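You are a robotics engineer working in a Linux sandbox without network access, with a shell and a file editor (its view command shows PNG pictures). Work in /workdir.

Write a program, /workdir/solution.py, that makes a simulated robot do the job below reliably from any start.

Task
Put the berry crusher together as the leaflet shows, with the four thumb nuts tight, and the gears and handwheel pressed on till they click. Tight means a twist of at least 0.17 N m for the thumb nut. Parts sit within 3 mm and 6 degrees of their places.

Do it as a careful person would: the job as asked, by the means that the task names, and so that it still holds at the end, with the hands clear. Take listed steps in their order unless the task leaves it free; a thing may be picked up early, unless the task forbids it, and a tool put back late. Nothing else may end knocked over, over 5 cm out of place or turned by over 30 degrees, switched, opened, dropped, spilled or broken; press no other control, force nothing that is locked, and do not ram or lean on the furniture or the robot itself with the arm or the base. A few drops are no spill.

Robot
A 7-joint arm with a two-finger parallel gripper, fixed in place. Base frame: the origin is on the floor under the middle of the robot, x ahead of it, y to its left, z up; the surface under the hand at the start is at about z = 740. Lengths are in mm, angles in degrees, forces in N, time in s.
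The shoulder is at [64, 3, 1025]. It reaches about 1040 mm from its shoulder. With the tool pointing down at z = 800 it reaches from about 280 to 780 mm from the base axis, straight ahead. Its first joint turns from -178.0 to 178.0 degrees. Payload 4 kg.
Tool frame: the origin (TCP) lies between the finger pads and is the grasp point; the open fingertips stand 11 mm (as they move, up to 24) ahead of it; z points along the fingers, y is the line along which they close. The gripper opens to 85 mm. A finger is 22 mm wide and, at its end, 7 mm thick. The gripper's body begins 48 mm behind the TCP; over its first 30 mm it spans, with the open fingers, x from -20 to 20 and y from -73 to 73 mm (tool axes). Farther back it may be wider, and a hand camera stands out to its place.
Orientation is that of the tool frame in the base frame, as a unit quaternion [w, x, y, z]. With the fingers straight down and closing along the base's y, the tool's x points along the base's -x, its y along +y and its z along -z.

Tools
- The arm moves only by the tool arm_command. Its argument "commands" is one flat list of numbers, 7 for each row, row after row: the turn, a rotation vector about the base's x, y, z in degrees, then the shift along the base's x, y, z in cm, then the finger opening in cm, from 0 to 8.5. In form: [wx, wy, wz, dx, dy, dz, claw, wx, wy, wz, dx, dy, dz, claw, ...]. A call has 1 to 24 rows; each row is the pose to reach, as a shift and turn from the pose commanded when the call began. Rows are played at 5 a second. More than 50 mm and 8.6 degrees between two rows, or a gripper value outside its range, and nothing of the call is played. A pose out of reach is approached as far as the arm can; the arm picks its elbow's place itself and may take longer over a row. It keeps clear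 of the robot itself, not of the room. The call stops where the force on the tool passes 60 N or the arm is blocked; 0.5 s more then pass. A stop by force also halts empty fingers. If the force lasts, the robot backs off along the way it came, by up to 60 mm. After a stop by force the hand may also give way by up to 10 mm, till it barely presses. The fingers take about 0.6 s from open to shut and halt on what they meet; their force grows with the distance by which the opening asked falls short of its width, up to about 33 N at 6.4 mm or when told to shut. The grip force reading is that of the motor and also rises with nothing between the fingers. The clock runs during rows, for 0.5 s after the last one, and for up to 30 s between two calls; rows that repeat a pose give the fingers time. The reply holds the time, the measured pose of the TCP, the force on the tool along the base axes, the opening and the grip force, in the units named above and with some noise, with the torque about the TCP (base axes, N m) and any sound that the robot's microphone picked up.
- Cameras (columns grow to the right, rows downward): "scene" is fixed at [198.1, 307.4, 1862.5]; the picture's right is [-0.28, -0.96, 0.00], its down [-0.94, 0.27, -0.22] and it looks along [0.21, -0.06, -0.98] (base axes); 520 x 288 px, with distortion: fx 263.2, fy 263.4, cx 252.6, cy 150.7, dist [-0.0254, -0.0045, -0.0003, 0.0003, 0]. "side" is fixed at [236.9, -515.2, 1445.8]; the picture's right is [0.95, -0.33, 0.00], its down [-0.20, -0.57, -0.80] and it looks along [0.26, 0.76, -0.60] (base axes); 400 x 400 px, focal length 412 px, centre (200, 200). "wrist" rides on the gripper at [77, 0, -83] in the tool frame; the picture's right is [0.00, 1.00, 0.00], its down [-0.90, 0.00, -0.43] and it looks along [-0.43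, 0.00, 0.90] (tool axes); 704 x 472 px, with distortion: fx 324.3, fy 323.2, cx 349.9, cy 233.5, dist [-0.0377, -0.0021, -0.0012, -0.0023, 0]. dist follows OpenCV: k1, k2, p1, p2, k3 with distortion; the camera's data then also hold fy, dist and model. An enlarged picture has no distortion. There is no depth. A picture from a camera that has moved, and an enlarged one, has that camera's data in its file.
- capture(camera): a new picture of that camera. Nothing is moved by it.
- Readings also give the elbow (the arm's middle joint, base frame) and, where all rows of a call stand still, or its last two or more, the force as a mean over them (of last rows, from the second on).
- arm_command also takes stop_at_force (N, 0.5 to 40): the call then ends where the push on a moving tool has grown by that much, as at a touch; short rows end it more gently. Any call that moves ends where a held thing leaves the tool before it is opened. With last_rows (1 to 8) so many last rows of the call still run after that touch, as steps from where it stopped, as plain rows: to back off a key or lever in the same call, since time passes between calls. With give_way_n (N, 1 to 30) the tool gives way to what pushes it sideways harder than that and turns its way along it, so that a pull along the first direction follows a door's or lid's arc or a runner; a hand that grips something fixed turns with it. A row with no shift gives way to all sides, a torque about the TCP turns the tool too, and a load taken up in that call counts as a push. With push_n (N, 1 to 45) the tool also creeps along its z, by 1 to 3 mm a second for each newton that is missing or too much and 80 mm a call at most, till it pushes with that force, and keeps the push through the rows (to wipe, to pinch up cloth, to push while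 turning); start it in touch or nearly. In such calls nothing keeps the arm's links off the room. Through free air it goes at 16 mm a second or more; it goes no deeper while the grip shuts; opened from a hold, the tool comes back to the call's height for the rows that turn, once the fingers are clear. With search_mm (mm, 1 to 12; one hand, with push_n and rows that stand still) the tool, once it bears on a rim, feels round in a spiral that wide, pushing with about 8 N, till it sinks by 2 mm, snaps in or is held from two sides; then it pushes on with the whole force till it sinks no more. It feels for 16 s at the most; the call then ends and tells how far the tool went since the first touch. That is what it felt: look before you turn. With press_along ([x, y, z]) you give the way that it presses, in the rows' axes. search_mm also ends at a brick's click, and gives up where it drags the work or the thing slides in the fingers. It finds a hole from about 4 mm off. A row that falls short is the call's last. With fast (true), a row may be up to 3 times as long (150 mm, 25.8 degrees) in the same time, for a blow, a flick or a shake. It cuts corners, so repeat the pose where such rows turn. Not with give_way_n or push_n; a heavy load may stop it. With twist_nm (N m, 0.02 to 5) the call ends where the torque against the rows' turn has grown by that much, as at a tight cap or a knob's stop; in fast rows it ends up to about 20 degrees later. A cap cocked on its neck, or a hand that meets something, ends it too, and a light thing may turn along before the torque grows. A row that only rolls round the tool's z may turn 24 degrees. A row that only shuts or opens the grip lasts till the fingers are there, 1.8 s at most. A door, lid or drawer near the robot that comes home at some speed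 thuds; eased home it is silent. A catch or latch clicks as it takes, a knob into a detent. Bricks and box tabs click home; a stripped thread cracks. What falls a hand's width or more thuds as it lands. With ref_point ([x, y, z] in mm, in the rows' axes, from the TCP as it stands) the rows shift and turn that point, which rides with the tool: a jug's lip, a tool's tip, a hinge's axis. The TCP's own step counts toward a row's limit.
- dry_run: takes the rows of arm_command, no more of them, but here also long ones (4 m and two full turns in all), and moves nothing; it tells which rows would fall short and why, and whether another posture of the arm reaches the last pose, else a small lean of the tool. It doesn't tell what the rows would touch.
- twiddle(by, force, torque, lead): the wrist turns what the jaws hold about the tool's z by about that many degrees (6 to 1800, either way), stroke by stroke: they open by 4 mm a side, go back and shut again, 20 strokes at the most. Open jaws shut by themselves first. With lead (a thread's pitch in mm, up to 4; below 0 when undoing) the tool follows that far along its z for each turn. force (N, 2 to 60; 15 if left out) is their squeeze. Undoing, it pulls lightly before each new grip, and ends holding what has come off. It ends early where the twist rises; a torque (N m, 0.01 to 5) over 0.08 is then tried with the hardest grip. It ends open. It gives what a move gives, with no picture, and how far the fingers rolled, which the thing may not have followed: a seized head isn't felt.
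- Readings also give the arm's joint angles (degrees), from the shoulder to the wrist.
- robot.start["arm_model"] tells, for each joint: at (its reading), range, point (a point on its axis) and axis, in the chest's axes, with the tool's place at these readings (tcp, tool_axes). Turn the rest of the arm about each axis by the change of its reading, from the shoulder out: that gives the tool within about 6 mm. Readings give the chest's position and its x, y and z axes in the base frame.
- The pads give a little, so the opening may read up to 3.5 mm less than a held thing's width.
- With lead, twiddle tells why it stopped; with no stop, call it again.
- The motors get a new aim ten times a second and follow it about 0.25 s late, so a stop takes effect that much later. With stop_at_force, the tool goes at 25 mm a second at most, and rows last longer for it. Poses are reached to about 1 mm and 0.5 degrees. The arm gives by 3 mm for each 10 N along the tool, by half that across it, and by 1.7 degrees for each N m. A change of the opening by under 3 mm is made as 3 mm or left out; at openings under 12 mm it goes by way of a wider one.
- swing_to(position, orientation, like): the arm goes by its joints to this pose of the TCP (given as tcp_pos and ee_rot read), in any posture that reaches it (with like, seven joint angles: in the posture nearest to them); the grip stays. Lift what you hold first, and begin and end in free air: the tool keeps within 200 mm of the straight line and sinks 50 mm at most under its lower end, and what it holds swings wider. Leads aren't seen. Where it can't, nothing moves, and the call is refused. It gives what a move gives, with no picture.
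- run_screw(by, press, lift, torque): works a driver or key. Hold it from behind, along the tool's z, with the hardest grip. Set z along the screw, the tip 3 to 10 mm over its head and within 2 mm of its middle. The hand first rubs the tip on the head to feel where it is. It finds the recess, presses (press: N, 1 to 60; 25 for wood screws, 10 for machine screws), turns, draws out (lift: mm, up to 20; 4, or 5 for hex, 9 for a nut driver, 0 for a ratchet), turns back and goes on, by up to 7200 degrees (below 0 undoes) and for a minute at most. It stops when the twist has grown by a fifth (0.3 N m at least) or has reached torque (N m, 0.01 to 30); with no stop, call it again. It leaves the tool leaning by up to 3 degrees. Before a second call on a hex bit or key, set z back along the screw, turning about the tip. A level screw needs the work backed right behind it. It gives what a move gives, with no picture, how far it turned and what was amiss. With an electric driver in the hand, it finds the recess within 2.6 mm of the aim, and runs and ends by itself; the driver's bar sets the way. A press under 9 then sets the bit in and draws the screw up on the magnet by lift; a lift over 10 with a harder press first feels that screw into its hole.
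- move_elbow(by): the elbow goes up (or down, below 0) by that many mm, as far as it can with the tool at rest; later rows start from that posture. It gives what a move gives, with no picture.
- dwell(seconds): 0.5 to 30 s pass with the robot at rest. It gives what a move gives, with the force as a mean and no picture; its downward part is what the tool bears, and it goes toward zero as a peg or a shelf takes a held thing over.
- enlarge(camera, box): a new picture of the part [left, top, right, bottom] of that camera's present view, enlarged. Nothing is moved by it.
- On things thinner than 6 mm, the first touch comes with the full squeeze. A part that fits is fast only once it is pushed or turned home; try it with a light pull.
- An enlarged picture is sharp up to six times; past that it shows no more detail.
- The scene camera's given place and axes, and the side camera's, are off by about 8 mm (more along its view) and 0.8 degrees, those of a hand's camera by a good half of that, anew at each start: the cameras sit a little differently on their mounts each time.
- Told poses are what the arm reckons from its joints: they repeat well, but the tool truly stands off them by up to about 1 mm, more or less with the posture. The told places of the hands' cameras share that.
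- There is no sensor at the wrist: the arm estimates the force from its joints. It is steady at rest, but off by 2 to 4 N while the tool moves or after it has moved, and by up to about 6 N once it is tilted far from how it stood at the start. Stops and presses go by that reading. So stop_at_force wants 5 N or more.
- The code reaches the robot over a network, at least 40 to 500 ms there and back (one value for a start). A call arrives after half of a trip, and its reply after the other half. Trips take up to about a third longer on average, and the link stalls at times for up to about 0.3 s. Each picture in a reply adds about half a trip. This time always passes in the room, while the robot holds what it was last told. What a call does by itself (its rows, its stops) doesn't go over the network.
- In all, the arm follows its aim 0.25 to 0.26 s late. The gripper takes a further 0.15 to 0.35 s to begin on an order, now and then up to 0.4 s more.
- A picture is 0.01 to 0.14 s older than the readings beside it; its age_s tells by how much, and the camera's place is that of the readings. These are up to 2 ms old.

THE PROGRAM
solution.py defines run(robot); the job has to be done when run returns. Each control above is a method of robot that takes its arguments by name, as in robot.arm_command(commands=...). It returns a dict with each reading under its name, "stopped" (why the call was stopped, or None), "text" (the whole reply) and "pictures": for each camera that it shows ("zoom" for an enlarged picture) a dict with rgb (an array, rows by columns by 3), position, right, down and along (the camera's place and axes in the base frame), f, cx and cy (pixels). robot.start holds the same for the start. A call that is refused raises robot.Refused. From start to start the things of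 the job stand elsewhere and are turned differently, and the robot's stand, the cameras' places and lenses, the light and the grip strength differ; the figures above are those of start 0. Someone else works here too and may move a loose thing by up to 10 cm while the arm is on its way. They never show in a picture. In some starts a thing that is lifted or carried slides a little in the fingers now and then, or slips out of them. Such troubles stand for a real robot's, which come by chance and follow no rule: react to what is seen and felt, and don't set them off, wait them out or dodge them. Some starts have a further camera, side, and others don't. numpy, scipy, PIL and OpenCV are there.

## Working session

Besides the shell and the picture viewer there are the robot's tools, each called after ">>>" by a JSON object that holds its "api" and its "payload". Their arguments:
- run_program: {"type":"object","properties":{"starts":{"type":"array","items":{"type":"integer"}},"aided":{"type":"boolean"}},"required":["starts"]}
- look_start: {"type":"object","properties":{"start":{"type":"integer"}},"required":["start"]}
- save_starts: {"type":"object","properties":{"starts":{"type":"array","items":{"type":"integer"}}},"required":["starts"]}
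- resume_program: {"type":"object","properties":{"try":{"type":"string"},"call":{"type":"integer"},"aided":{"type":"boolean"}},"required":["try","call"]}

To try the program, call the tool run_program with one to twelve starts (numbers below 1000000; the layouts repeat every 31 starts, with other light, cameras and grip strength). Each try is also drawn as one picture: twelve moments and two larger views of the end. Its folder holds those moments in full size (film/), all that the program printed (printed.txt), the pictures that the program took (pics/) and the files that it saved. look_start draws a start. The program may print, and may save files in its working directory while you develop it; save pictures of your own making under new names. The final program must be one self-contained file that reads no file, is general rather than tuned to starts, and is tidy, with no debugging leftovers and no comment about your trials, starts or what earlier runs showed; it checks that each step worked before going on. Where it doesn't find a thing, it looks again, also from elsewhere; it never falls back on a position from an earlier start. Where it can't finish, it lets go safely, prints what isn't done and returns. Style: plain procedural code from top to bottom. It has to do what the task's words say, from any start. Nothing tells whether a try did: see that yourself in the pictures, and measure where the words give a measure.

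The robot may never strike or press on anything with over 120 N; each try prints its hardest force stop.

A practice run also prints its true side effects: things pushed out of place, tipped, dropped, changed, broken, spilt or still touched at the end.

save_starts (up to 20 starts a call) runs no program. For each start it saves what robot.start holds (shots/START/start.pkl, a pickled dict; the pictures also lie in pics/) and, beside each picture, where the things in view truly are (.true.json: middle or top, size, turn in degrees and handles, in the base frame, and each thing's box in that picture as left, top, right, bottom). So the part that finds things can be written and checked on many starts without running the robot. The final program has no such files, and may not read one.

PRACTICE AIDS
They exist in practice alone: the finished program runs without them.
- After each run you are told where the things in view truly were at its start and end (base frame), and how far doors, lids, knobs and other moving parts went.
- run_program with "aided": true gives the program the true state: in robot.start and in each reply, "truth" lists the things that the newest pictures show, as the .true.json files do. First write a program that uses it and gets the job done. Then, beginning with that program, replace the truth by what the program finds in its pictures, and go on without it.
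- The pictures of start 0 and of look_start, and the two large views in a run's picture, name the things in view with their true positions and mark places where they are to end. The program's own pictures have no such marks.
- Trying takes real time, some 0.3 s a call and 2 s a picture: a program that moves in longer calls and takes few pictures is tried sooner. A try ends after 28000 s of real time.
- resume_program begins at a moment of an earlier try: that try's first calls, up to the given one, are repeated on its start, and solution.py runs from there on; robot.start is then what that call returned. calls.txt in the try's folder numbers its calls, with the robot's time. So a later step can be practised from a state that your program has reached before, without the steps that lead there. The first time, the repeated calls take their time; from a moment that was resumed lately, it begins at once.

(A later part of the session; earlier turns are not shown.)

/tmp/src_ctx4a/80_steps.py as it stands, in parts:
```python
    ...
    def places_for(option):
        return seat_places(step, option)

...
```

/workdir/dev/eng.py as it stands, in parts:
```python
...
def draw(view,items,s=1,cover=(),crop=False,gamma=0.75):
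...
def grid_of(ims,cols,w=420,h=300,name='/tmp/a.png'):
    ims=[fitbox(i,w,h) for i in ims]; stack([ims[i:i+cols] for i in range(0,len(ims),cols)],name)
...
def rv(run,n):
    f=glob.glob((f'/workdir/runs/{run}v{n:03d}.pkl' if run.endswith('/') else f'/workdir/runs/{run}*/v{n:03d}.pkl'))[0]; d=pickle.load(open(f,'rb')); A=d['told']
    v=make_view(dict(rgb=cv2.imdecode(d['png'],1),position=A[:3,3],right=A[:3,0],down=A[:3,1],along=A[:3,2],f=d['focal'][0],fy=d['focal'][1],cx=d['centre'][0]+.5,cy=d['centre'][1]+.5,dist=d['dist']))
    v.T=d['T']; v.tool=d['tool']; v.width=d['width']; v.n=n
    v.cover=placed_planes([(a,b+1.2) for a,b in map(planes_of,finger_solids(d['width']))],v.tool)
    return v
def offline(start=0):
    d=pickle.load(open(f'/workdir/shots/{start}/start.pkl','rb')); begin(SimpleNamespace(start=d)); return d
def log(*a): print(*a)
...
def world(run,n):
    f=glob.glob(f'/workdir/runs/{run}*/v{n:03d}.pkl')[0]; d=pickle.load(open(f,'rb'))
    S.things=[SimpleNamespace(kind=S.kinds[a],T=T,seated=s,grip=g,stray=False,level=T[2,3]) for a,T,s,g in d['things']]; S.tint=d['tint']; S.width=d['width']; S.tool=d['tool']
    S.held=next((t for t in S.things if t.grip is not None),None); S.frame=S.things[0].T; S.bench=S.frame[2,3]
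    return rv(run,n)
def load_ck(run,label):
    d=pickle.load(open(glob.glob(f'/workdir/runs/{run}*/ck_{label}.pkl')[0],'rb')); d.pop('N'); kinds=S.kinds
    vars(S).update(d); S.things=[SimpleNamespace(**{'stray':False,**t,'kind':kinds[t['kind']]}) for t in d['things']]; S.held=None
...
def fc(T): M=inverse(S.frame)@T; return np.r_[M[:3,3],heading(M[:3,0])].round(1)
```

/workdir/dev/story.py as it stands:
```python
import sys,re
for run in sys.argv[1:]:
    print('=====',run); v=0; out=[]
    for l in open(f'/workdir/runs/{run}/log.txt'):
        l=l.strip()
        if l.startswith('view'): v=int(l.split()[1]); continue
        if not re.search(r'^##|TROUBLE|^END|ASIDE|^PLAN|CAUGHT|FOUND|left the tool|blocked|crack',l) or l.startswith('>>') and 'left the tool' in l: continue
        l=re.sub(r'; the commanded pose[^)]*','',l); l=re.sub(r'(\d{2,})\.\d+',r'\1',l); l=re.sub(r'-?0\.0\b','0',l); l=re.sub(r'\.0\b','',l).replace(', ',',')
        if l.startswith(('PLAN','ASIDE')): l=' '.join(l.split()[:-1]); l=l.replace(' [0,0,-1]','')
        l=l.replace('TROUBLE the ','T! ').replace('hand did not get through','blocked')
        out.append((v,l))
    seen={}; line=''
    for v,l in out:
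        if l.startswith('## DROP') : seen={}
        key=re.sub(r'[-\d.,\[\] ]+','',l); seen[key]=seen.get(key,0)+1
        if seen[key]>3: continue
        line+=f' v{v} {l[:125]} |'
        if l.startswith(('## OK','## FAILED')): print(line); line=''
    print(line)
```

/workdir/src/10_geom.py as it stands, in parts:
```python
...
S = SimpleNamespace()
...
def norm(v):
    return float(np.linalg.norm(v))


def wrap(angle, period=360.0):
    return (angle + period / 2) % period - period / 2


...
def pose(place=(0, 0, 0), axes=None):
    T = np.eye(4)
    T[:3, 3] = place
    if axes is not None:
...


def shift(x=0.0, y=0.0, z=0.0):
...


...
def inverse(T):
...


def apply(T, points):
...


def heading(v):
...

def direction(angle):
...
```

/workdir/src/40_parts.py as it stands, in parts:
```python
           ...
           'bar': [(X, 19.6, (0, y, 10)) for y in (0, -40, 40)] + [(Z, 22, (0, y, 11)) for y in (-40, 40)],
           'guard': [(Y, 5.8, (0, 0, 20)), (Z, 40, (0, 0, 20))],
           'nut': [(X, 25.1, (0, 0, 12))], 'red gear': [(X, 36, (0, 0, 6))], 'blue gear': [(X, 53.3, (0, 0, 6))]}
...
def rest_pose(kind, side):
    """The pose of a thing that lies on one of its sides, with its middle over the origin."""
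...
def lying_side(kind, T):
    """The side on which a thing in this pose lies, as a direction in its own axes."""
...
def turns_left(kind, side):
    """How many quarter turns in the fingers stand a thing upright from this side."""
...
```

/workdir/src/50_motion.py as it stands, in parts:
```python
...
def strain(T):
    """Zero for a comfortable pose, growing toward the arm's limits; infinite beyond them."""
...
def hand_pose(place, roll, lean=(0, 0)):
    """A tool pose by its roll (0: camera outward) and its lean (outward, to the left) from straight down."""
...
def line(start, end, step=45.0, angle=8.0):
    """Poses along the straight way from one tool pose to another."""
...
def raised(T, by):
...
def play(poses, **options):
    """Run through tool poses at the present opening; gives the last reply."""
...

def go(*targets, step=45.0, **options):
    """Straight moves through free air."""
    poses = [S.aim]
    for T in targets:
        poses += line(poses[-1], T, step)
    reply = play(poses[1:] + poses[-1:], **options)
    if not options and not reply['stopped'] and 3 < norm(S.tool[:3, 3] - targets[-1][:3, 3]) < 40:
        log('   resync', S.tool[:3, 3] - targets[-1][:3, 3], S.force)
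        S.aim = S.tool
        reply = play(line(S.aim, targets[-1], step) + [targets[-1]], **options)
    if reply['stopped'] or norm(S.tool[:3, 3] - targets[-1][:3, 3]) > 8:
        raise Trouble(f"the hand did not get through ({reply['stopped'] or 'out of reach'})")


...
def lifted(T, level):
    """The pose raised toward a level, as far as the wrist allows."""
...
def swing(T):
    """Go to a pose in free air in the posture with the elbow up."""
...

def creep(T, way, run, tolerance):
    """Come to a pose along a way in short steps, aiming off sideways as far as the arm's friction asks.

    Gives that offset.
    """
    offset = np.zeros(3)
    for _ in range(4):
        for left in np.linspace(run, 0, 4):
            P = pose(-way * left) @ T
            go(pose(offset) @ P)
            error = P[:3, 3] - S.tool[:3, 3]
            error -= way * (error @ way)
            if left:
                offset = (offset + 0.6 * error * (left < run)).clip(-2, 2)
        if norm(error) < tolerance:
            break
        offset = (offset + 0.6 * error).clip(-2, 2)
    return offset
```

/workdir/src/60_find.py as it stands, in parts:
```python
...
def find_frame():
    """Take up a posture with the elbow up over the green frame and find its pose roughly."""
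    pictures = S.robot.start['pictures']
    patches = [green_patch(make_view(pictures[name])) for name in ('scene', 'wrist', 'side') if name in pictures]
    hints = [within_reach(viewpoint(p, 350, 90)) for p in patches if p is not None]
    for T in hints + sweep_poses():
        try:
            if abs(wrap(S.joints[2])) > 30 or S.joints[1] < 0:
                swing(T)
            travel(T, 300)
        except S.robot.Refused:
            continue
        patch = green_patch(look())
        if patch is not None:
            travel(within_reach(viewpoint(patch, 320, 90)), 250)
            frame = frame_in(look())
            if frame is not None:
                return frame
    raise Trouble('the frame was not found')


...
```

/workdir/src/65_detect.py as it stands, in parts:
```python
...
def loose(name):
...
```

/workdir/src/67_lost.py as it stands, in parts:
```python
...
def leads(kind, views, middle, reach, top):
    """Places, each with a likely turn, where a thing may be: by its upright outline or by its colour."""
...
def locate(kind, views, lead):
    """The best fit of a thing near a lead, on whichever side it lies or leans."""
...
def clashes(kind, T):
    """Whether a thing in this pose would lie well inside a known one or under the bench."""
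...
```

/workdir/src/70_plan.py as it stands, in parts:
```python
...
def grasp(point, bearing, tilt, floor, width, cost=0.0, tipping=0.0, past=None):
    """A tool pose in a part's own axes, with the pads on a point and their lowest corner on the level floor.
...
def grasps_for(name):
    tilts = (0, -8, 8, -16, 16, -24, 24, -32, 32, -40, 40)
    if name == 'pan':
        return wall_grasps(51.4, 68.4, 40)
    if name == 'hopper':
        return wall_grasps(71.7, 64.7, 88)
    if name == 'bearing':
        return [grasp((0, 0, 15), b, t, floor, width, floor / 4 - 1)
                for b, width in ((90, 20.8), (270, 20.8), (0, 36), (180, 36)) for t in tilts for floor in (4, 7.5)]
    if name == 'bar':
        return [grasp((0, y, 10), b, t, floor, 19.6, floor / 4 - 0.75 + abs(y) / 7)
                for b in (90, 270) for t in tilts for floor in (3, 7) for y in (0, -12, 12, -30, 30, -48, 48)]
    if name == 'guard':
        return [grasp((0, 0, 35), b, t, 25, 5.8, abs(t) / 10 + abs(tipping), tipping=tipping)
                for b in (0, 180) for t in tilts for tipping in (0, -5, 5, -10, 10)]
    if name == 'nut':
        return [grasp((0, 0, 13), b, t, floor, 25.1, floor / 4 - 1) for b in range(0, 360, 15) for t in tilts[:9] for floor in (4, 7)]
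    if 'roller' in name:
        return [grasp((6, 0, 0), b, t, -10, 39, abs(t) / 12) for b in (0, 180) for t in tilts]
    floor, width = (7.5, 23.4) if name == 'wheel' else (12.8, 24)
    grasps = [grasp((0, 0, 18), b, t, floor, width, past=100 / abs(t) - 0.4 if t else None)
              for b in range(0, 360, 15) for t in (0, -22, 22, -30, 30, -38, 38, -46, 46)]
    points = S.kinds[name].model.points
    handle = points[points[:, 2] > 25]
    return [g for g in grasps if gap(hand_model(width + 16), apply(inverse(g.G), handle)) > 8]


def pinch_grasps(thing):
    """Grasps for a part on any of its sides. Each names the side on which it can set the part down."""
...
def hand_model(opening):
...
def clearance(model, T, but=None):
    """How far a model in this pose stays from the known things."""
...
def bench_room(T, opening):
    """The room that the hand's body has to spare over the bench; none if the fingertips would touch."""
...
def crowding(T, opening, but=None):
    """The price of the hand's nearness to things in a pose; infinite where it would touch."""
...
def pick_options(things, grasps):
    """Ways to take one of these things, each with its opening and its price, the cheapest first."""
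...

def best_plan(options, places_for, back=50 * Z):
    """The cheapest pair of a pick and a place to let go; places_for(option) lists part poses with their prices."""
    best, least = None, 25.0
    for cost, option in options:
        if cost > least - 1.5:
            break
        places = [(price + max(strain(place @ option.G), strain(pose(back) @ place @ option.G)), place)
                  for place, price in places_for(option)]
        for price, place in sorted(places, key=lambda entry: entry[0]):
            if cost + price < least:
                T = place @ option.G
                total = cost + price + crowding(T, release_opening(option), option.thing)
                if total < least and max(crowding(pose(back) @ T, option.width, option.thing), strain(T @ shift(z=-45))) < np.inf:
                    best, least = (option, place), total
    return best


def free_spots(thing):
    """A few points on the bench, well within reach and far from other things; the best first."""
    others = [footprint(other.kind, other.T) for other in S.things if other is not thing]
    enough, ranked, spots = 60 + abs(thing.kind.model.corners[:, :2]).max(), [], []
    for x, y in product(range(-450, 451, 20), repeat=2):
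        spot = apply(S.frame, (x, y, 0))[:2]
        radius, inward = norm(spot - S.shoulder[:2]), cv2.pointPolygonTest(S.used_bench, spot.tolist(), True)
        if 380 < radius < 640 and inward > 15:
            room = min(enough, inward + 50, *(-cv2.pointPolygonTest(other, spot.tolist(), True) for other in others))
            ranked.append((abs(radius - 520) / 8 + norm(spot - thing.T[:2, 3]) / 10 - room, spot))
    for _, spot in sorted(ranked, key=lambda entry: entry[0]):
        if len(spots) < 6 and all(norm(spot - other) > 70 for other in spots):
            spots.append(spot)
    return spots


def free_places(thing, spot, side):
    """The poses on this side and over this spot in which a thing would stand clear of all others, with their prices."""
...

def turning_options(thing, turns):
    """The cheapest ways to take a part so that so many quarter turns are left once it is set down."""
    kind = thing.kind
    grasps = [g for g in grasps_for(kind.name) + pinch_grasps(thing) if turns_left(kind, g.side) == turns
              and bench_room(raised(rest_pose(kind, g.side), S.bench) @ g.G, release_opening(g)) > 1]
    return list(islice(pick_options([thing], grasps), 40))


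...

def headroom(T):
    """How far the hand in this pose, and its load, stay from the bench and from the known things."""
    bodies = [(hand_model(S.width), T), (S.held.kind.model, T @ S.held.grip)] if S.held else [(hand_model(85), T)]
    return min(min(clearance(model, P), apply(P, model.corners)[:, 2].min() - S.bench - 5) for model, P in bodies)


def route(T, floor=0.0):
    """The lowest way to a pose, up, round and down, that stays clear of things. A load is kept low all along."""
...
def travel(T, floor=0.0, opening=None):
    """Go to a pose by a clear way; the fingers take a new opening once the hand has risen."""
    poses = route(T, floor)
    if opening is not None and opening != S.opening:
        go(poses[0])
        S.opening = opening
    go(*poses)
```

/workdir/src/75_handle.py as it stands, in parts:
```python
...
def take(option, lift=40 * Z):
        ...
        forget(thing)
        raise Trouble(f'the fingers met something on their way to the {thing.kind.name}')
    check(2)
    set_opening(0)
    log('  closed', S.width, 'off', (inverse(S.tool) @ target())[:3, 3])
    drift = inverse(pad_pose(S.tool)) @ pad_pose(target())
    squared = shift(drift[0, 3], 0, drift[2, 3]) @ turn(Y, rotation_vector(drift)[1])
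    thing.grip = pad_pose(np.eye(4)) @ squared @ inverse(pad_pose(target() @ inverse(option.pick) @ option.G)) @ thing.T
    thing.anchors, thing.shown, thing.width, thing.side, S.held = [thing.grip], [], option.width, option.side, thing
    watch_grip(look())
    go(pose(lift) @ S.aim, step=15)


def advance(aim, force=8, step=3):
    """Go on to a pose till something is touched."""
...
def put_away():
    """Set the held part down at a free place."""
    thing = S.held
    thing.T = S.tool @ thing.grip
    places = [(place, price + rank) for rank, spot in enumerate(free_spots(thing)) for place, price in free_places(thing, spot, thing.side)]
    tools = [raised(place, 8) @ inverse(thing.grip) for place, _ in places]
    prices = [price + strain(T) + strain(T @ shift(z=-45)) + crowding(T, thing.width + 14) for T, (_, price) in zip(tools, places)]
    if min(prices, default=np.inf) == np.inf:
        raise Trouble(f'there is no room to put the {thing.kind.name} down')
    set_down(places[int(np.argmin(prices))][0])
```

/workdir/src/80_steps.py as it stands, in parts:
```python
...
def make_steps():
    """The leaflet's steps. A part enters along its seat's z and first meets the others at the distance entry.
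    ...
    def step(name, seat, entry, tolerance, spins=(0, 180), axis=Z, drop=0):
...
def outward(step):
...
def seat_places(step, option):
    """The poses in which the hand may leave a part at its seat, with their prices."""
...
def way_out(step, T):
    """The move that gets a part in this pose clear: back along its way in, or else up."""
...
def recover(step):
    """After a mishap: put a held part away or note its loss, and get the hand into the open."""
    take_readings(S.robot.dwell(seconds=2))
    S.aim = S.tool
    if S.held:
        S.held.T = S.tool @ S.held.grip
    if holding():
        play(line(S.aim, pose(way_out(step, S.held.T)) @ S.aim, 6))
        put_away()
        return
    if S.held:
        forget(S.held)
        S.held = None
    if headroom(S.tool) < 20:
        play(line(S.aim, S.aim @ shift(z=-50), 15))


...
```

```bash
cd /workdir && python3 dev/story.py 021_start2 021_start5 021_start6 | cut -c1-1800; cat dev/raw.py dev/mont.py
```

```text
===== 021_start2
 v19 PLAN bearing 0 36 0 | v23 ## DROP bearing natural [-68,21,159] | v26 FOUND bearing [-120,64,10] [-1,0,0] 0.79 | v26 ASIDE bearing 0 42 2.08 [1,0,0] | v32 ASIDE bearing 35 46 1 | v38 PLAN bearing 0 36 0 | v47 ## OK bearing |
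 v47 PLAN guard 0 25 0 | v51 ## DROP guard natural [-78,31,155] | v54 FOUND guard [-164,25,41] [0,-0.99,0.11] 0.49 | v54 ASIDE guard 0 56 0.75 [0,1,0] | v56 T! guard is not where it was 56 [-161,29,95] | v59 FOUND guard [-122,28,7.65] [0.04,-1,0] 0.7 | v59 ASIDE guard 20 56 4.97 [0,1,0] | v63 T! guard is not in the fingers 8.4 [-133,38,40] | v79 FOUND guard [117,251,24] [0,-0.07,1] 0.52 | v79 T! guard cannot be reached 85 [120,207,252] | v98 PLAN guard 0 25 0 | v102 T! guard is not in the fingers 0 [-22,151,56] | v105 ASIDE guard 0 46 3.42 [0,1,0] | v107 T! guard is not where it was 45 [-141,65,105] | v129 T! guard cannot be reached 85 [119,207,251] | v132 T! guard cannot be reached 85 [130,176,263] | v169 ## FAILED guard the guard cannot be reached |
 v169 PLAN bar 0 35 0 | v173 ## DROP bar tilted [190,-209,116] | v192 FOUND bar [-521,-276,28] [-0.99,0,-0.12] 0.55 | v192 ASIDE bar 45 38 2 [0,1,0] | v195 T! bar is not where it was 37 [-556,-283,44] | v198 FOUND bar [-528,-278,9.8] [-1,0,0] 0.51 | v198 ASIDE bar 45 38 2 [0,-1,0] | v202 T! bar is not in the fingers 0 [-505,-285,25] | v221 FOUND bar [-520,-276,29] [-0.99,0,-0.11] 0.53 | v221 ASIDE bar 45 38 2 [0,1,0] | v223 T! bar is not where it was 37 [-438,-277,66] | v230 T! bar is not in the fingers 0 [-499,-279,25] | v251 T! bar is not where it was 38 [-437,-277,68] | v312 T! bar is not in the fingers 0 [-549,-283,45] | v312 ## FAILED bar the bar is not in the fingers |
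 v312 PLAN nut 0 41 0 | v316 ## DROP nut tilted [350,-109,111] | v316 T! blocked (out of reach) 85 [319,-117,225] | v316 T! blocked (out of reach) 85 [319,-117,233] | v316 T! blocked (out of reach) 85 [319,-118,236] | v316 ## FAILED nut the blocked (out of reach) |
 v316 PLAN blue gear -30 40 1.2 | v316 PLAN blue gear -30 40 1.2 | v316 PLAN blue gear -30 40 1.2 | v320 ## DROP blue gear natural [134,61,77] | v320 T! blocked (out of reach) 85 [141,37,169] | v320 T! blocked (out of reach) 85 [140,36,278] | v320 T! blocked (out of reach) 85 [139,34,299] | v320 ## FAILED blue gear the blocked (out of reach) |
 v320 PLAN blue roller 0 55 0 | v324 ## DROP blue roller natural [129,-0.9,142] | v324 T! blocked (out of reach) 85 [107,-9.97,238] | v324 T! blocked (out of reach) 85 [106,-10,247] | v324 T! blocked (out of reach) 85 [104,-11,257] | v324 ## FAILED blue roller the blocked (out of reach) |

===== 021_start5
 v19 PLAN bearing 0 36 0 | v23 ## DROP bearing natural [-98,-88,153] | v26 FOUND bearing [-104,-133,13] [0,0,1] 0.87 | v26 PLAN bearing -40 30 2.48 | v35 ## OK bearing |
 v35 PLAN guard 0 25 0 | v39 ## DROP guard tilted [-210,-89,121] | v42 FOUND guard [-190,-106,15] [-0.12,-0.99,-0.07] 0.73 | v42 ASIDE guard 35 50 1 [-1,0,0] | v44 T! fingers met something on their way to the guard 50 [-170,-110,44] | v47 FOUND guard [-190,-106,13] [-0.15,-0.98,-0.09] 0.89 | v47 ASIDE guard 0 46 0 [0,1,0] | v53 ASIDE guard 35 56 1 [1,0,0] | v62 FOUND guard [321,-176,2.9] [0,-1,0] 0.75 | v68 PLAN guard -32 25 4.48 | v77 ## OK guard |
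 v77 PLAN bar 0 35 0 | v81 ## DROP bar tilted [169,-170,84] | v97 FOUND bar [-634,-36,11] [0,0,-1] 0.56 | v97 ASIDE bar 45 35 0 [0,1,0] | v98 T! bar is not where it was 35 [-634,-98,75] | v101 FOUND bar [-634,-36,8.67] [0.04,0,-1] 0.59 | v101 T! bar cannot be reached 85 [-566,-58,257] | v104 FOUND bar [-634,-36,11] [0,0,-1] 0.57 | v104 ASIDE bar 45 35 0 [0,1,0] | v105 T! bar is not where it was 35 [-635,-98,74] | v108 T! bar cannot be reached 84 [-566,-57,258] | v111 T! bar cannot be reached 84 [-567,-57,257] | v132 ASIDE bar -40 35 4.35 [0,0,1] | v134 T! bar is not where it was 35 [-631,-160,53] | v141 ## FAILED bar the bar cannot be reached |
 v141 PLAN nut 0 41 0 | v145 ## DROP nut natural [11,28,132] | v148 FOUND nut [67,170,53] [0.06,-1,-0.02] 0.46 | v148 ASIDE nut -32 31 2.03 | v150 T! nut is not where it was 31 [112,131,79] | v153 FOUND nut [60,172,45] [0.04,-1,-0.06] 0.47 | v153 ASIDE nut -20 41 5.09 [-0.04,1,0] | v156 T! nut is not where it was 41 [49,167,68] | v181 PLAN nut 0 41 0 | v187 ## OK nut |
 v187 PLAN blue gear 22 40 0.88 | v191 ## DROP blue gear tilted [449,-129,127] | v194 FOUND blue gear [446,-133,10] [0,0,1] 0.84 | v194 PLAN blue gear 22 40 0.88 | v200 ## OK blue gear |
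 v200 PLAN wheel 22 39 0.88 | v204 ## DROP wheel natural [153,-21,90] |
===== 021_start6
 v19 PLAN bearing 0 36 0 | v23 ## DROP bearing natural [-67,21,160] | v26 FOUND bearing [-43,-13,18] [0.02,0,1] 0.83 | v26 ASIDE bearing -20 52 0.8 | v32 PLAN bearing 0 36 0 | v41 ## OK bearing |
 v41 PLAN guard 0 25 0 | v45 ## DROP guard tilted [-129,-129,113] | v48 FOUND guard [-102,-107,2.9] [0,-1,0] 0.9 | v48 ASIDE guard 20 56 1.55 [0,1,0] | v54 ASIDE guard -35 56 1 [1,0,0] | v60 ASIDE guard 0 25 0 [1,0,0] | v132 ## FAILED guard the guard cannot be brought upright |
 v132 PLAN bar 0 35 0 | v136 ## DROP bar natural [108,-92,151] | v139 FOUND bar [144,-126,16] [-0.02,-0.05,1] 0.5 | v139 PLAN bar 0 35 1.71 | v142 T! bar is not where it was 35 [155,-125,32] | v145 FOUND bar [144,-123,17] [0,-0.06,1] 0.47 | v145 PLAN bar 0 35 1.71 | v148 T! bar is not where it was 36 [156,-127,32] | v151 FOUND bar [144,-123,17] [0,-0.05,1] 0.47 | v151 PLAN bar 0 35 1.71 | v154 T! bar is not where it was 35 [155,-127,33] | v166 CAUGHT [-0.22,-2.74,33] 0.77 up 0.01 | v171 ## OK bar |
 v171 PLAN nut 0 41 0 | v175 ## DROP nut natural [204,114,45] | v191 FOUND nut [134,199,49] [-0.02,-1,0] 0.48 | v191 ASIDE nut -20 41 2.43 [0.02,1,0] | v194 T! nut is not where it was 41 [132,192,73] | v197 FOUND nut [131,200,55] [-0.06,-1,0] 0.46 | v197 ASIDE nut -20 41 2.42 [0.06,1,0] | v200 T! nut is not where it was 41 [132,201,79] | v219 FOUND nut [-17,-178,9.4] [0,0,1] 0.94 | v219 PLAN nut 0 41 0 | v225 ## OK nut |
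 v225 PLAN red gear 0 40 0 | v229 ## DROP red gear tilted [9.27,-189,73] | v232 FOUND red gear [79,-236,10] [0,0,-1] 0.87 | v232 ASIDE red gear 45 52 0 [0,1,0] | v238 PLAN red gear -46 40 1.84 | v244 ## OK red gear |
 v244 PLAN pan 8 23 0.32 | v248 ## DROP pan natural [9.81,210,87] | v251 FOUND pan [-11,203,21] [0,0,1] 0.83 | v251 PLAN pan 0 23 0 | v255 ## FAILED pan there is no room to put the pan down |

# raw.py cols x0,y0,x1,y1 scale run:n,n,n ...
import sys,cv2,numpy as np,pickle,glob
cols=int(sys.argv[1]); x0,y0,x1,y1=map(int,sys.argv[2].split(',')); s=float(sys.argv[3]); ims=[]
for a in sys.argv[4:]:
    run,ns=a.split(':')
    for n in ns.split(','):
        d=pickle.load(open(sorted(glob.glob(f'/workdir/runs/{run}*/v{int(n):03d}.pkl'),key=len)[0],'rb')); i=cv2.imdecode(d['png'],1)[y0:y1,x0:x1,::-1]
        i=cv2.resize((255*(i/255.)**0.75).astype(np.uint8),None,fx=s,fy=s,interpolation=cv2.INTER_CUBIC if s>1 else cv2.INTER_AREA); cv2.putText(i,f'{run}:{n}',(3,14),0,0.45,(0,255,255),1); ims.append(i)
while len(ims)%cols: ims.append(ims[0]*0)
cv2.imwrite('/tmp/a.png',np.vstack([np.hstack(ims[i:i+cols]) for i in range(0,len(ims),cols)]))
import sys,cv2,numpy as np
# mont.py cols cellw files...
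cols=int(sys.argv[1]); w=int(sys.argv[2]); ims=[]
for f in sys.argv[3:]:
    i=cv2.imread(f)
    if i is None: continue
    h=int(w*472/704); s=min(w/i.shape[1],h/i.shape[0]); i=cv2.resize(i,(int(i.shape[1]*s),int(i.shape[0]*s)),interpolation=cv2.INTER_AREA)
    c=np.zeros((h,w,3),np.uint8); c[:i.shape[0],:i.shape[1]]=(255*(i/255.)**0.8).astype(np.uint8)
    cv2.putText(c,f.split('/')[-1][:-4],(3,14),0,0.5,(0,255,255),1); ims.append(c)
while len(ims)%cols: ims.append(ims[0]*0)
cv2.imwrite('/tmp/a.png',np.vstack([np.hstack(ims[i:i+cols]) for i in range(0,len(ims),cols)]))
```

```bash
cd /workdir && python3 dev/raw.py 3 0,0,704,472 0.75 021_start2:174,175,176 021_start5:82,83,84 021_start6:137,138,139
```

```text
(no output)
```

View /tmp/a.png

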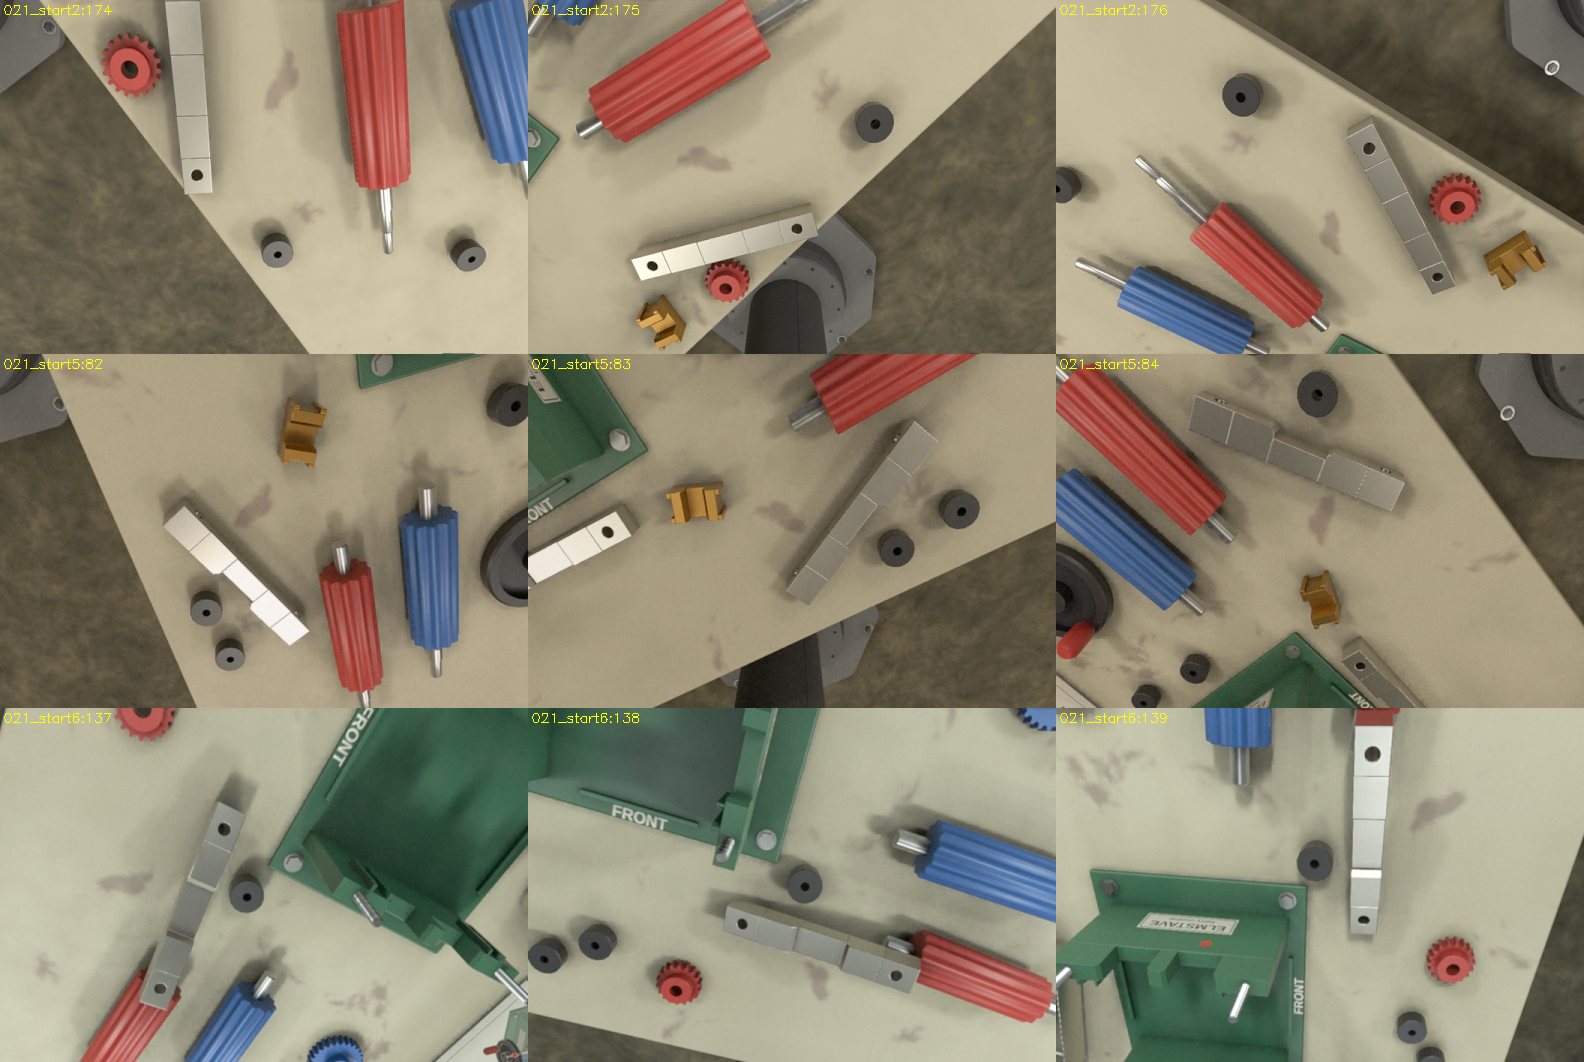

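```bash
cd /workdir && cat > dev/l1.py <<'EOF'
exec(open('dev/eng.py').read())
offline(0)
def case(run,ns,name,guess):
    world(run+'/',ns[0]) if False else world(run,ns[0]); views=[rv(run,n) for n in ns]; kind=S.kinds[name]
    middle=apply(S.frame,guess); t=time.time()
    L=leads(kind,views,middle,150,150)
    print(run,[fc(T) for T in L],round(time.time()-t,1))
    ims=[]
    for lead in L:
        ev,T,met=locate(kind,views,lead); print('  ',ev,met,fc(T),clashes(kind,T),round(time.time()-t,1))
        ims+=[draw(v,[(kind.model,T)]) for v in views]
    return ims
ims=case('021_start2',(174,175,176),'bar',(190,-209,116))+case('021_start5',(82,83,84),'bar',(169,-170,84))+case('021_start6',(137,138,139),'bar',(108,-92,151))
grid_of(ims,6,300,200)
EOF
python3 dev/l1.py; grep -n -A6 "view 176 " runs/021_start2/log.txt | cut -c1-250; grep -n -A6 "view 84 " runs/021_start5/log.txt | cut -c1-250
```

```text
021_start2 [array([212.6, -68.3,  11. ,  99. ]), array([184.3, -68.3,  11. ,  99. ])] 0.2
   locate bar [213. -68.  11.] [(26, np.float64(0.53), [-1.0, 0.0, -0.0]), (24, np.float64(0.53), [-1.0, -0.0, -0.0]), (11, np.float64(0.38), [-0.0, 0.0, 1.0]), (-2, np.float64(0.34), [0.0, -0.0, 1.0])]
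   25.66022599578445 0.5260712272011169 [ 213.9  -65.1   27.6 -153.4] True 9.6
   locate bar [184. -68.  11.] [(19, np.float64(0.44), [-0.1, -0.1, -1.0]), (-2, np.float64(0.34), [0.1, -0.0, -1.0]), (-5, np.float64(0.31), [-1.0, -0.0, -0.0]), (-6, np.float64(0.3), [-1.0, -0.0, -0.0])]
   18.521327626661435 0.4432348011053477 [ 180.   -84.    16.1 -108.1] True 19.8
021_start5 [array([ 125.2, -237.3,   11. ,  120. ]), array([ 215.7, -166.5,   11. ,  117. ])] 0.2
   locate bar [ 125. -237.   11.] [(-8, np.float64(0.33), [-1.0, 0.0, -0.0]), (-11, np.float64(0.33), [-1.0, -0.0, -0.0]), (-14, np.float64(0.31), [-0.0, -0.0, -1.0]), (-16, np.float64(0.3), [0.0, -0.0, -1.0])]
   -7.752771359193987 0.33277597554019356 [ 120.6 -223.9    9.6  111. ] False 8.8
   locate bar [ 216. -166.   11.] [(0, np.float64(0.35), [-0.0, 0.0, -1.0]), (-18, np.float64(0.28), [0.1, 0.0, -1.0]), (-21, np.float64(0.28), [-1.0, -0.0, -0.1]), (-38, np.float64(0.25), [-1.0, 0.0, 0.0])]
   0.17442272243408005 0.3509003949069252 [ 231.3 -167.2   21.8  178.9] False 18.6
021_start6 [array([ 142.4, -126.7,   11. ,   92.8]), array([ 256.6,  -87.2,   11. , -120.2])] 0.1
   locate bar [ 142. -127.   11.] [(79, np.float64(0.5), [-0.0, -0.0, 1.0]), (54, np.float64(0.49), [-1.0, 0.1, -0.1]), (39, np.float64(0.48), [0.0, 0.0, -1.0]), (32, np.float64(0.42), [-1.0, -0.0, 0.0])]
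   79.14073411178474 0.4952779873831992 [ 145.2 -126.4    5.5   92.7] False 10.7
   locate bar [257. -87.  11.] [(7, np.float64(0.4), [-1.0, -0.1, -0.0]), (4, np.float64(0.38), [0.0, 0.0, -1.0]), (-5, np.float64(0.31), [-1.0, -0.1, -0.1]), (-11, np.float64(0.27), [-0.1, 0.0, -1.0])]
   7.2195136973782175 0.4034697690740098 [ 258.5  -94.2   -4.1 -127.9] True 17.8
418:   view 176 call 460
419-   locate bar [212.0, -68.0, 11.0] [(25, np.float64(0.53), [-1.0, -0.0, -0.0]), (21, np.float64(0.5), [-1.0, -0.0, -0.1]), (13, np.float64(0.41), [-0.0, 0.0, -1.0]), (12, np.float64(0.39), [-0.0, 0.0, 1.0])]
420-   locate bar [184.0, -68.0, 11.0] [(18, np.float64(0.44), [-0.1, -0.1, -1.0]), (-10, np.float64(0.28), [-1.0, -0.0, 0.0]), (-10, np.float64(0.27), [-1.0, -0.1, -0.0]), (-17, np.float64(0.23), [-0.0, -0.0, -1.0])]
421-   locate bar [197.0, -216.0, 123.0] [(-21, np.float64(0.27), [0.0, -0.0, -1.0]), (-28, np.float64(0.26), [0.0, -0.0, -1.0]), (-35, np.float64(0.27), [-1.0, -0.0, 0.0]), (-47, np.float64(0.27), [0.0, 0.0, 1.0])]
422-   view 177 call 463
423-   view 178 call 465
424-   view 179 call 467
222:   view 84 call 258
223-   locate bar [125.0, -236.0, 11.0] [(-10, np.float64(0.32), [0.0, 0.0, -1.0]), (-13, np.float64(0.32), [-1.0, -0.0, -0.0]), (-16, np.float64(0.31), [-0.0, 0.0, -1.0]), (-47, np.float64(0.26), [-1.0, 0.0, 0.0])]
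224-   locate bar [194.0, -255.0, 11.0] [(1, np.float64(0.35), [0.0, 0.0, -1.0]), (-6, np.float64(0.33), [-1.0, 0.0, -0.0]), (-26, np.float64(0.26), [-0.0, -0.0, -1.0]), (-31, np.float64(0.24), [0.0, -1.0, -0.0])]
225-   locate bar [163.0, -172.0, 93.0] [(-14, np.float64(0.32), [-1.0, -0.0, -0.1]), (-18, np.float64(0.3), [0.0, -0.0, -1.0]), (-28, np.float64(0.29), [-1.0, -0.0, -0.1]), (-29, np.float64(0.27), [-0.0, -0.0, -1.0])]
226-   view 85 call 261
227-   view 86 call 263
228-   view 87 call 265
```

View /tmp/a.png

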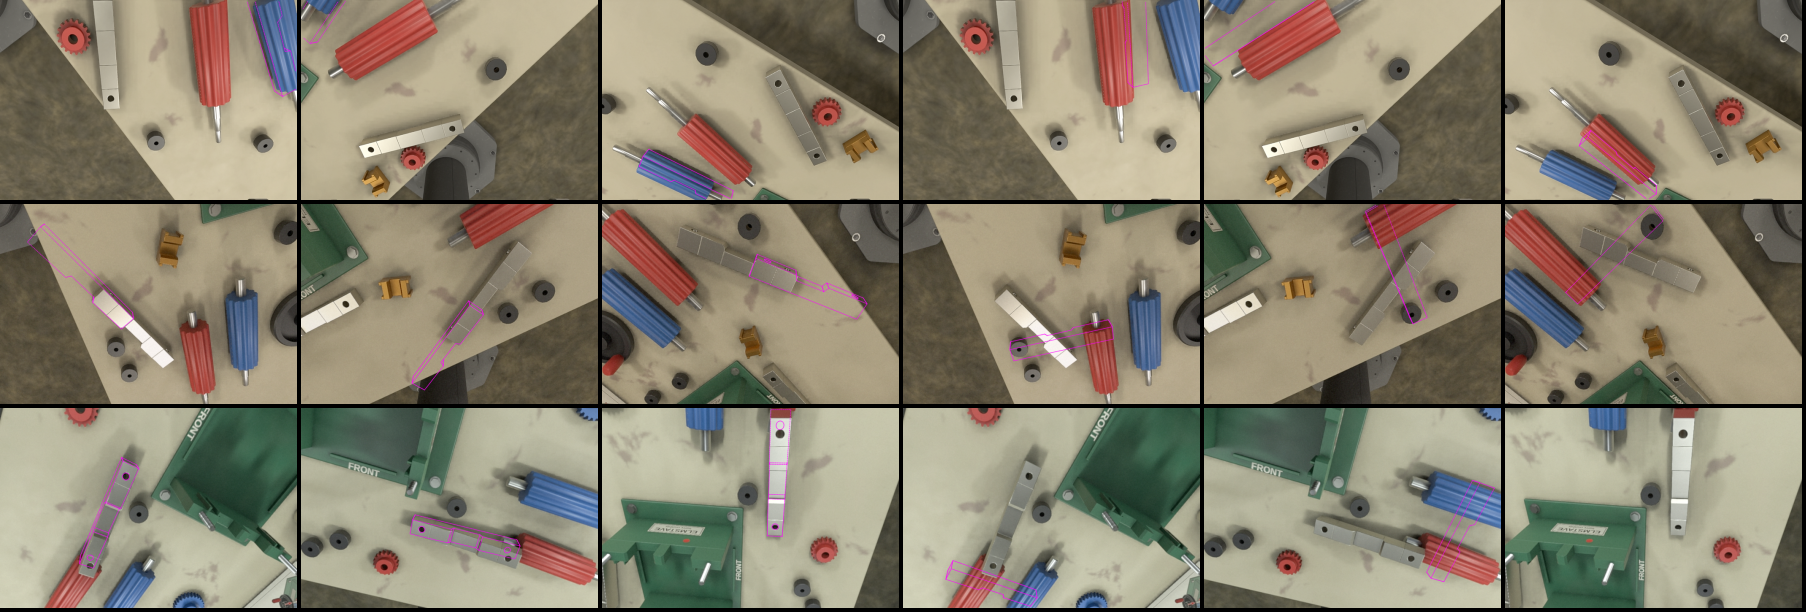

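```bash
cd /workdir && cat > dev/g1.py <<'EOF'
exec(open('dev/eng.py').read())
offline(0); load_ck('021_start6','d1'); world('021_start6',60)
for t in loose('guard'): print(fc(t.T),t.T[2,:3])
steps=make_steps(); step=steps[7]; grasps=grasps_for('guard')
thing=[t for t in loose('guard') if abs(t.T[2,2])<0.5][0]; S.held=None
kind=thing.kind
side=lying_side(kind,thing.T); print(side,turns_left(kind,side))
def plan_onward(things): return best_plan(pick_options(things, grasps), lambda option: seat_places(step, option), outward(step) * (step.entry + 32))
print(plan_onward([thing]))
opts=turning_options(thing,0); print([(round(c,1),o.tilt,o.side) for c,o in opts][:8])
for spot in free_spots(thing):
    pl=free_places(thing,spot,-Z); print(apply(inverse(S.frame),(*spot,S.bench)).round(),len(pl))
    p=best_plan(opts,lambda o: pl); print(p is not None)
    if p:
        now,thing.T=thing.T,p[1]; print('onward',plan_onward([thing]) is not None); thing.T=now
    for c,o in opts[:2]:
        print([ (round(strain(P@o.G),1), round(crowding(P@o.G,13,thing),1)) for P,_ in pl])
EOF
python3 dev/g1.py
```

```text
[-331.8 -202.7    4.  -152.6] [0. 0. 1.]
[-139.9 -112.6   61.   -60.2] [-1.  0.  0.]
[ 1.  0. -0.] 1
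None
[(np.float64(3.7), 35, array([-0.,  0., -1.]))]
[-130. -130.    0.] 4
False
[(inf, 0), (inf, 0), (inf, inf), (inf, np.float64(0.0))]
[-150.  -50.    0.] 2
False
[(inf, inf), (inf, np.float64(1.8))]
[-270. -110.    0.] 2
False
[(inf, inf), (inf, 0)]
[-110. -210.    0.] 0
False
[]
[-230. -210.    0.] 0
False
[]
[  10. -130.    0.] 0
False
[]
```

```bash
cd /workdir && cp -r src /tmp/src_ctx6_start && python3 - <<'EOF'
import re
def sub(f,a,b,n=1):
    s=open(f).read(); assert s.count(a)>=1,(f,a); open(f,'w').write(s.replace(a,b) if n==0 else s.replace(a,b,n))
# --- motion
sub('src/50_motion.py',"if not options and not reply['stopped'] and 3 < norm(S.tool[:3, 3] - targets[-1][:3, 3]) < 40:",
    "if not reply['stopped'] and norm(S.force) < 20 and 3 < norm(S.tool[:3, 3] - targets[-1][:3, 3]) < 40:")
sub('src/50_motion.py',"def go(*targets, step=45.0, **options):","def go(*targets, step=45.0):")
sub('src/50_motion.py',"reply = play(poses[1:] + poses[-1:], **options)","reply = play(poses[1:] + poses[-1:])")
sub('src/50_motion.py',"reply = play(line(S.aim, targets[-1], step) + [targets[-1]], **options)","reply = play(line(S.aim, targets[-1], step) + [targets[-1]])")
sub('src/50_motion.py','''def creep(''','''def unwind():
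    """Raise the empty hand and bring the elbow back up, where many moves have let it drift aside."""
    if abs(wrap(S.joints[2])) > 50:
        above = hand_pose(S.shoulder * (1, 1, 0) + 480 * direction(heading(S.aim[:3, 3] - S.shoulder)) + (S.bench + 380) * Z, 0)
        play(line(S.aim, lifted(S.aim, S.bench + 300)))
        play(line(S.aim, pose(above[:3, 3], S.aim[:3, :3])))
        log('   UNWIND', S.joints, S.tool[2, 3] - S.bench)
        swing(above)


def creep(''')
sub('src/70_plan.py','''    poses = route(T, floor)
    if opening''','''    if not S.held:
        unwind()
    poses = route(T, floor)
    if opening''')
sub('src/60_find.py','''            if abs(wrap(S.joints[2])) > 30 or S.joints[1] < 0:
                swing(T)
''','''            if abs(wrap(S.joints[2])) > 30 or S.joints[1] < 0:
                swing(T)
''')
# --- plan
sub('src/70_plan.py','''        return [grasp((6, 0, 0), b, t, -10, 39, abs(t) / 12) for b in (0, 180) for t in tilts]''',
'''        return [grasp((6, 0, 0), b, t, floor, 39, abs(t) / 12 + (floor + 10) / 3, tipping) for b in (0, 180) for t in tilts
                for floor, tipping in ((-10, 0), (-8, -12), (-8, 12), (-5, -22), (-5, 22))]''')
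s=open('src/70_plan.py').read()
a=s.index('def best_plan('); b=s.index('def free_spots(')
s=s[:a]+'''def leaving_price(T, opening, thing):
    """The price of opening the hand in a pose and drawing it back; infinite where that cannot be done."""
    price = crowding(T, opening, thing)
    clear = price < np.inf and all(strain(P) + crowding(P, opening, thing) < np.inf for P in (T @ shift(z=-20), T @ shift(z=-45)))
    return price if clear else np.inf


def best_plan(options, places_for, back=50 * Z, spare=14):
    """The cheapest pair of a pick and a place to let go; places_for(option) lists part poses with their prices."""
    best, least = None, 25.0
    for cost, option in options:
        if cost > least - 1.5:
            break
        places = [(price + max(strain(place @ option.G), strain(pose(back) @ place @ option.G)), place)
                  for place, price in places_for(option)]
        for price, place in sorted(places, key=lambda entry: entry[0]):
            if cost + price < least:
                T = place @ option.G
                total = cost + price + leaving_price(T, release_opening(option, spare), option.thing)
                if total < least and crowding(pose(back) @ T, option.width, option.thing) < np.inf:
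                    best, least = (option, place), total
    return best


'''+s[b:]
a=s.index('def turning_options('); b=s.index('def headroom(')
s=s[:a]+'''def ways_aside(thing, turns):
    """Pairs of a pick and a free place that leave a part so many quarter turns from upright."""
    kind = thing.kind
    grasps = [g for g in grasps_for(kind.name) + pinch_grasps(thing) if turns_left(kind, g.side) == turns
              and bench_room(raised(rest_pose(kind, g.side), S.bench) @ g.G, release_opening(g, 14)) > 1]
    options = list(islice(pick_options([thing], grasps), 40))
    for spot in free_spots(thing) if options else ():
        places = {side: free_places(thing, spot, np.array(side)) for side in {tuple(option.side) for _, option in options}}
        while plan := best_plan(options, lambda option: places[tuple(option.side)]):
            yield plan
            places = {side: [entry for entry in entries if entry[0] is not plan[1]] for side, entries in places.items()}


def plan_aside(thing, plan_onward):
    """A pick and a free place for a part, from where it can be turned further upright or plan_onward finds a way."""
    for turns in range(turns_left(thing.kind, lying_side(thing.kind, thing.T)) + 1):
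        for plan in islice(ways_aside(thing, turns), 40):
            now, thing.T = thing.T, plan[1]
            leads_on = plan_onward([thing]) or turns and next(ways_aside(thing, turns - 1), None)
            thing.T = now
            if leads_on:
                return plan


def release_opening(held, spare=5):
    return max(held.width + spare, 13)


'''+s[b:]
open('src/70_plan.py','w').write(s)
sub('src/80_steps.py',"outward(step) * (step.entry + 32))\n\n    grasps","outward(step) * (step.entry + 32), 5)\n\n    grasps")
sub('src/75_handle.py','''    prices = [price + strain(T) + strain(T @ shift(z=-45)) + crowding(T, thing.width + 14) for T, (_, price) in zip(tools, places)]''',
'''    prices = [price + strain(T) + leaving_price(T, thing.width + 14, thing) for T, (_, price) in zip(tools, places)]''')
sub('src/75_handle.py','''for place, price in free_places(thing, spot, thing.side)]
''','''for place, price in free_places(thing, spot, thing.side)]
    places += [(thing.home, 12)] * (thing.home[2, 3] < S.bench + thing.kind.rest + 3)
''')
sub('src/75_handle.py',"    thing.anchors, thing.shown, thing.width, thing.side, S.held = [thing.grip], [], option.width, option.side, thing\n",
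"    thing.anchors, thing.shown, thing.home = [thing.grip], [], thing.T\n    thing.width, thing.side, S.held = option.width, option.side, thing\n")
sub('src/80_steps.py','''    if headroom(S.tool) < 20:
        play(line(S.aim, S.aim @ shift(z=-50), 15))''','''    if headroom(S.tool) < 20:
        ways = [line(S.aim, T, 5) for T in (S.aim @ shift(z=-50), raised(S.aim, 50))]
        play(max(ways, key=lambda poses: sum(min(clearance(hand_model(S.width), T), 5) for T in poses)), stop_at_force=20)''')
sub('src/80_steps.py',"play(line(S.aim, pose(way_out(step, S.held.T)) @ S.aim, 6))","advance(pose(way_out(step, S.held.T)) @ S.aim, 35, 5)")
sub('src/40_parts.py',"'guard': [(Y, 5.8, (0, 0, 20)), (Z, 40, (0, 0, 20))],","'guard': [(Y, 5.8, (0, 0, 20))] + [(Z, 40, (x, 0, 20)) for x in (0, -25, 25, -45, 45)],")
EOF
grep -n "go(.*=" src/*.py | grep -v "step=" ; cat > dev/p4.py <<'EOF'
# all normal plans from the checkpoints of a complete run
exec(open('dev/eng.py').read())
offline(0); steps=make_steps()
for run in sys.argv[1:]:
    out=[]; t=time.time()
    for k,step in enumerate(steps):
        try: load_ck(run,f's{k}')
        except IndexError: break
        S.shunned=[]
        plan=best_plan(pick_options(loose(step.name), grasps_for(step.name)), lambda option: seat_places(step, option), outward(step) * (step.entry + 32), 5)
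        out.append(f'{step.name[:6]}:'+(f'{plan[0].tilt}/{plan[0].cost:.1f}' if plan else 'NONE'))
    print(run,round(time.time()-t),*out,flush=True)
EOF
python3 dev/p4.py 019_start35 019_start38 019_start41; for r in 35 38 41; do grep PLAN runs/019_start$r/log.txt | awk '{printf "%s ", $0}' | sed 's/\[[^P]*//g; s/PLAN//g'; echo; done
```

```text
src/75_handle.py:106:    go(target() @ shift(z=-32))
src/75_handle.py:129:def let_go(opening, back=45):
019_start35 33 pan:0/0.0 bearin:0/0.0 bearin:0/0.0 bearin:0/0.0 bearin:0/0.0 blue r:0/0.0 red ro:8/1.0 guard:0/0.0 guard:0/0.0 bar:0/0.0 bar:8/1.3 nut:0/0.0 nut:0/0.0 nut:0/0.0 nut:0/0.8 blue g:-30/1.2 red ge:-30/1.2 wheel:-30/1.2 hopper:0/0.0
019_start38 17 pan:0/1.3 bearin:0/0.0 bearin:0/0.0 bearin:8/0.3 bearin:16/0.6 blue r:0/0.0 red ro:-8/1.0 guard:0/0.0 guard:0/0.0 bar:0/0.0 bar:-16/1.6 nut:0/0.0 nut:0/0.0 nut:0/0.0 nut:0/0.0 blue g:0/0.0 red ge:0/0.0 wheel:0/0.0 hopper:25/1.0
019_start41 20 pan:0/0.0 bearin:0/0.0 bearin:0/0.0 bearin:0/0.0 bearin:0/0.0 blue r:0/0.0 red ro:-24/3.0 guard:0/0.0 guard:0/0.0 bar:0/1.0 bar:0/0.0 nut:0/0.0 nut:0/0.0 nut:0/0.0 nut:0/0.0 blue g:-22/0.9 red ge:-22/0.9 wheel:-22/0.9 hopper:-16/0.6
 pan 0 23 0.0  bearing 0 36.8 0.0  bearing 0 36.8 0.0  bearing 0 36.8 0.0  bearing 0 30.8 0.0  blue roller 0 55 0.0  red roller 8 55 0.99  red roller 8 55 0.99  guard 0 25.8 0.0  guard 0 25.8 0.0  bar 0 35.6 0.0  bar 8 35.6 1.32  nut 0 41.1 0.0  nut 0 41.1 0.0  nut 0 41.1 0.0  nut 0 41.1 0.75  blue gear -30 40 1.2  red gear -30 40 1.2  wheel -30 39.4 1.2  hopper 0 23 0.0 
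 pan 0 23 1.33  bearing 0 36.8 0.0  bearing 0 36.8 0.0  bearing 8 36.8 0.32  bearing 16 36.8 0.64  blue roller 0 55 0.0  red roller -8 55 0.99  guard 0 25.8 0.0  guard 0 25.8 0.0  bar 0 35.6 0.0  bar -16 35.6 1.64  nut 0 41.1 0.0  nut 0 41.1 0.0  nut 0 41.1 0.0  nut 0 41.1 0.0  blue gear 0 40 0.0  red gear 0 40 0.0  wheel 0 39.4 0.0  hopper 25 23 1.0 
 pan 0 23 0.0  bearing 0 36.8 0.0  bearing 0 36.8 0.0  bearing 0 36.8 0.0  bearing 0 36.8 0.0  bearing 0 36.8 0.0  blue roller 0 55 0.0  red roller 0 55 0.0  guard 0 25.8 0.0  guard 0 25.8 0.0  bar 0 35.6 1.0  bar 0 35.6 0.0  nut 0 41.1 0.0  nut 0 41.1 0.0  nut 0 41.1 0.0  nut 0 41.1 0.0  blue gear -22 40 0.88  red gear -22 40 0.88  wheel -22 39.4 0.88  hopper -16 23 0.64 
```

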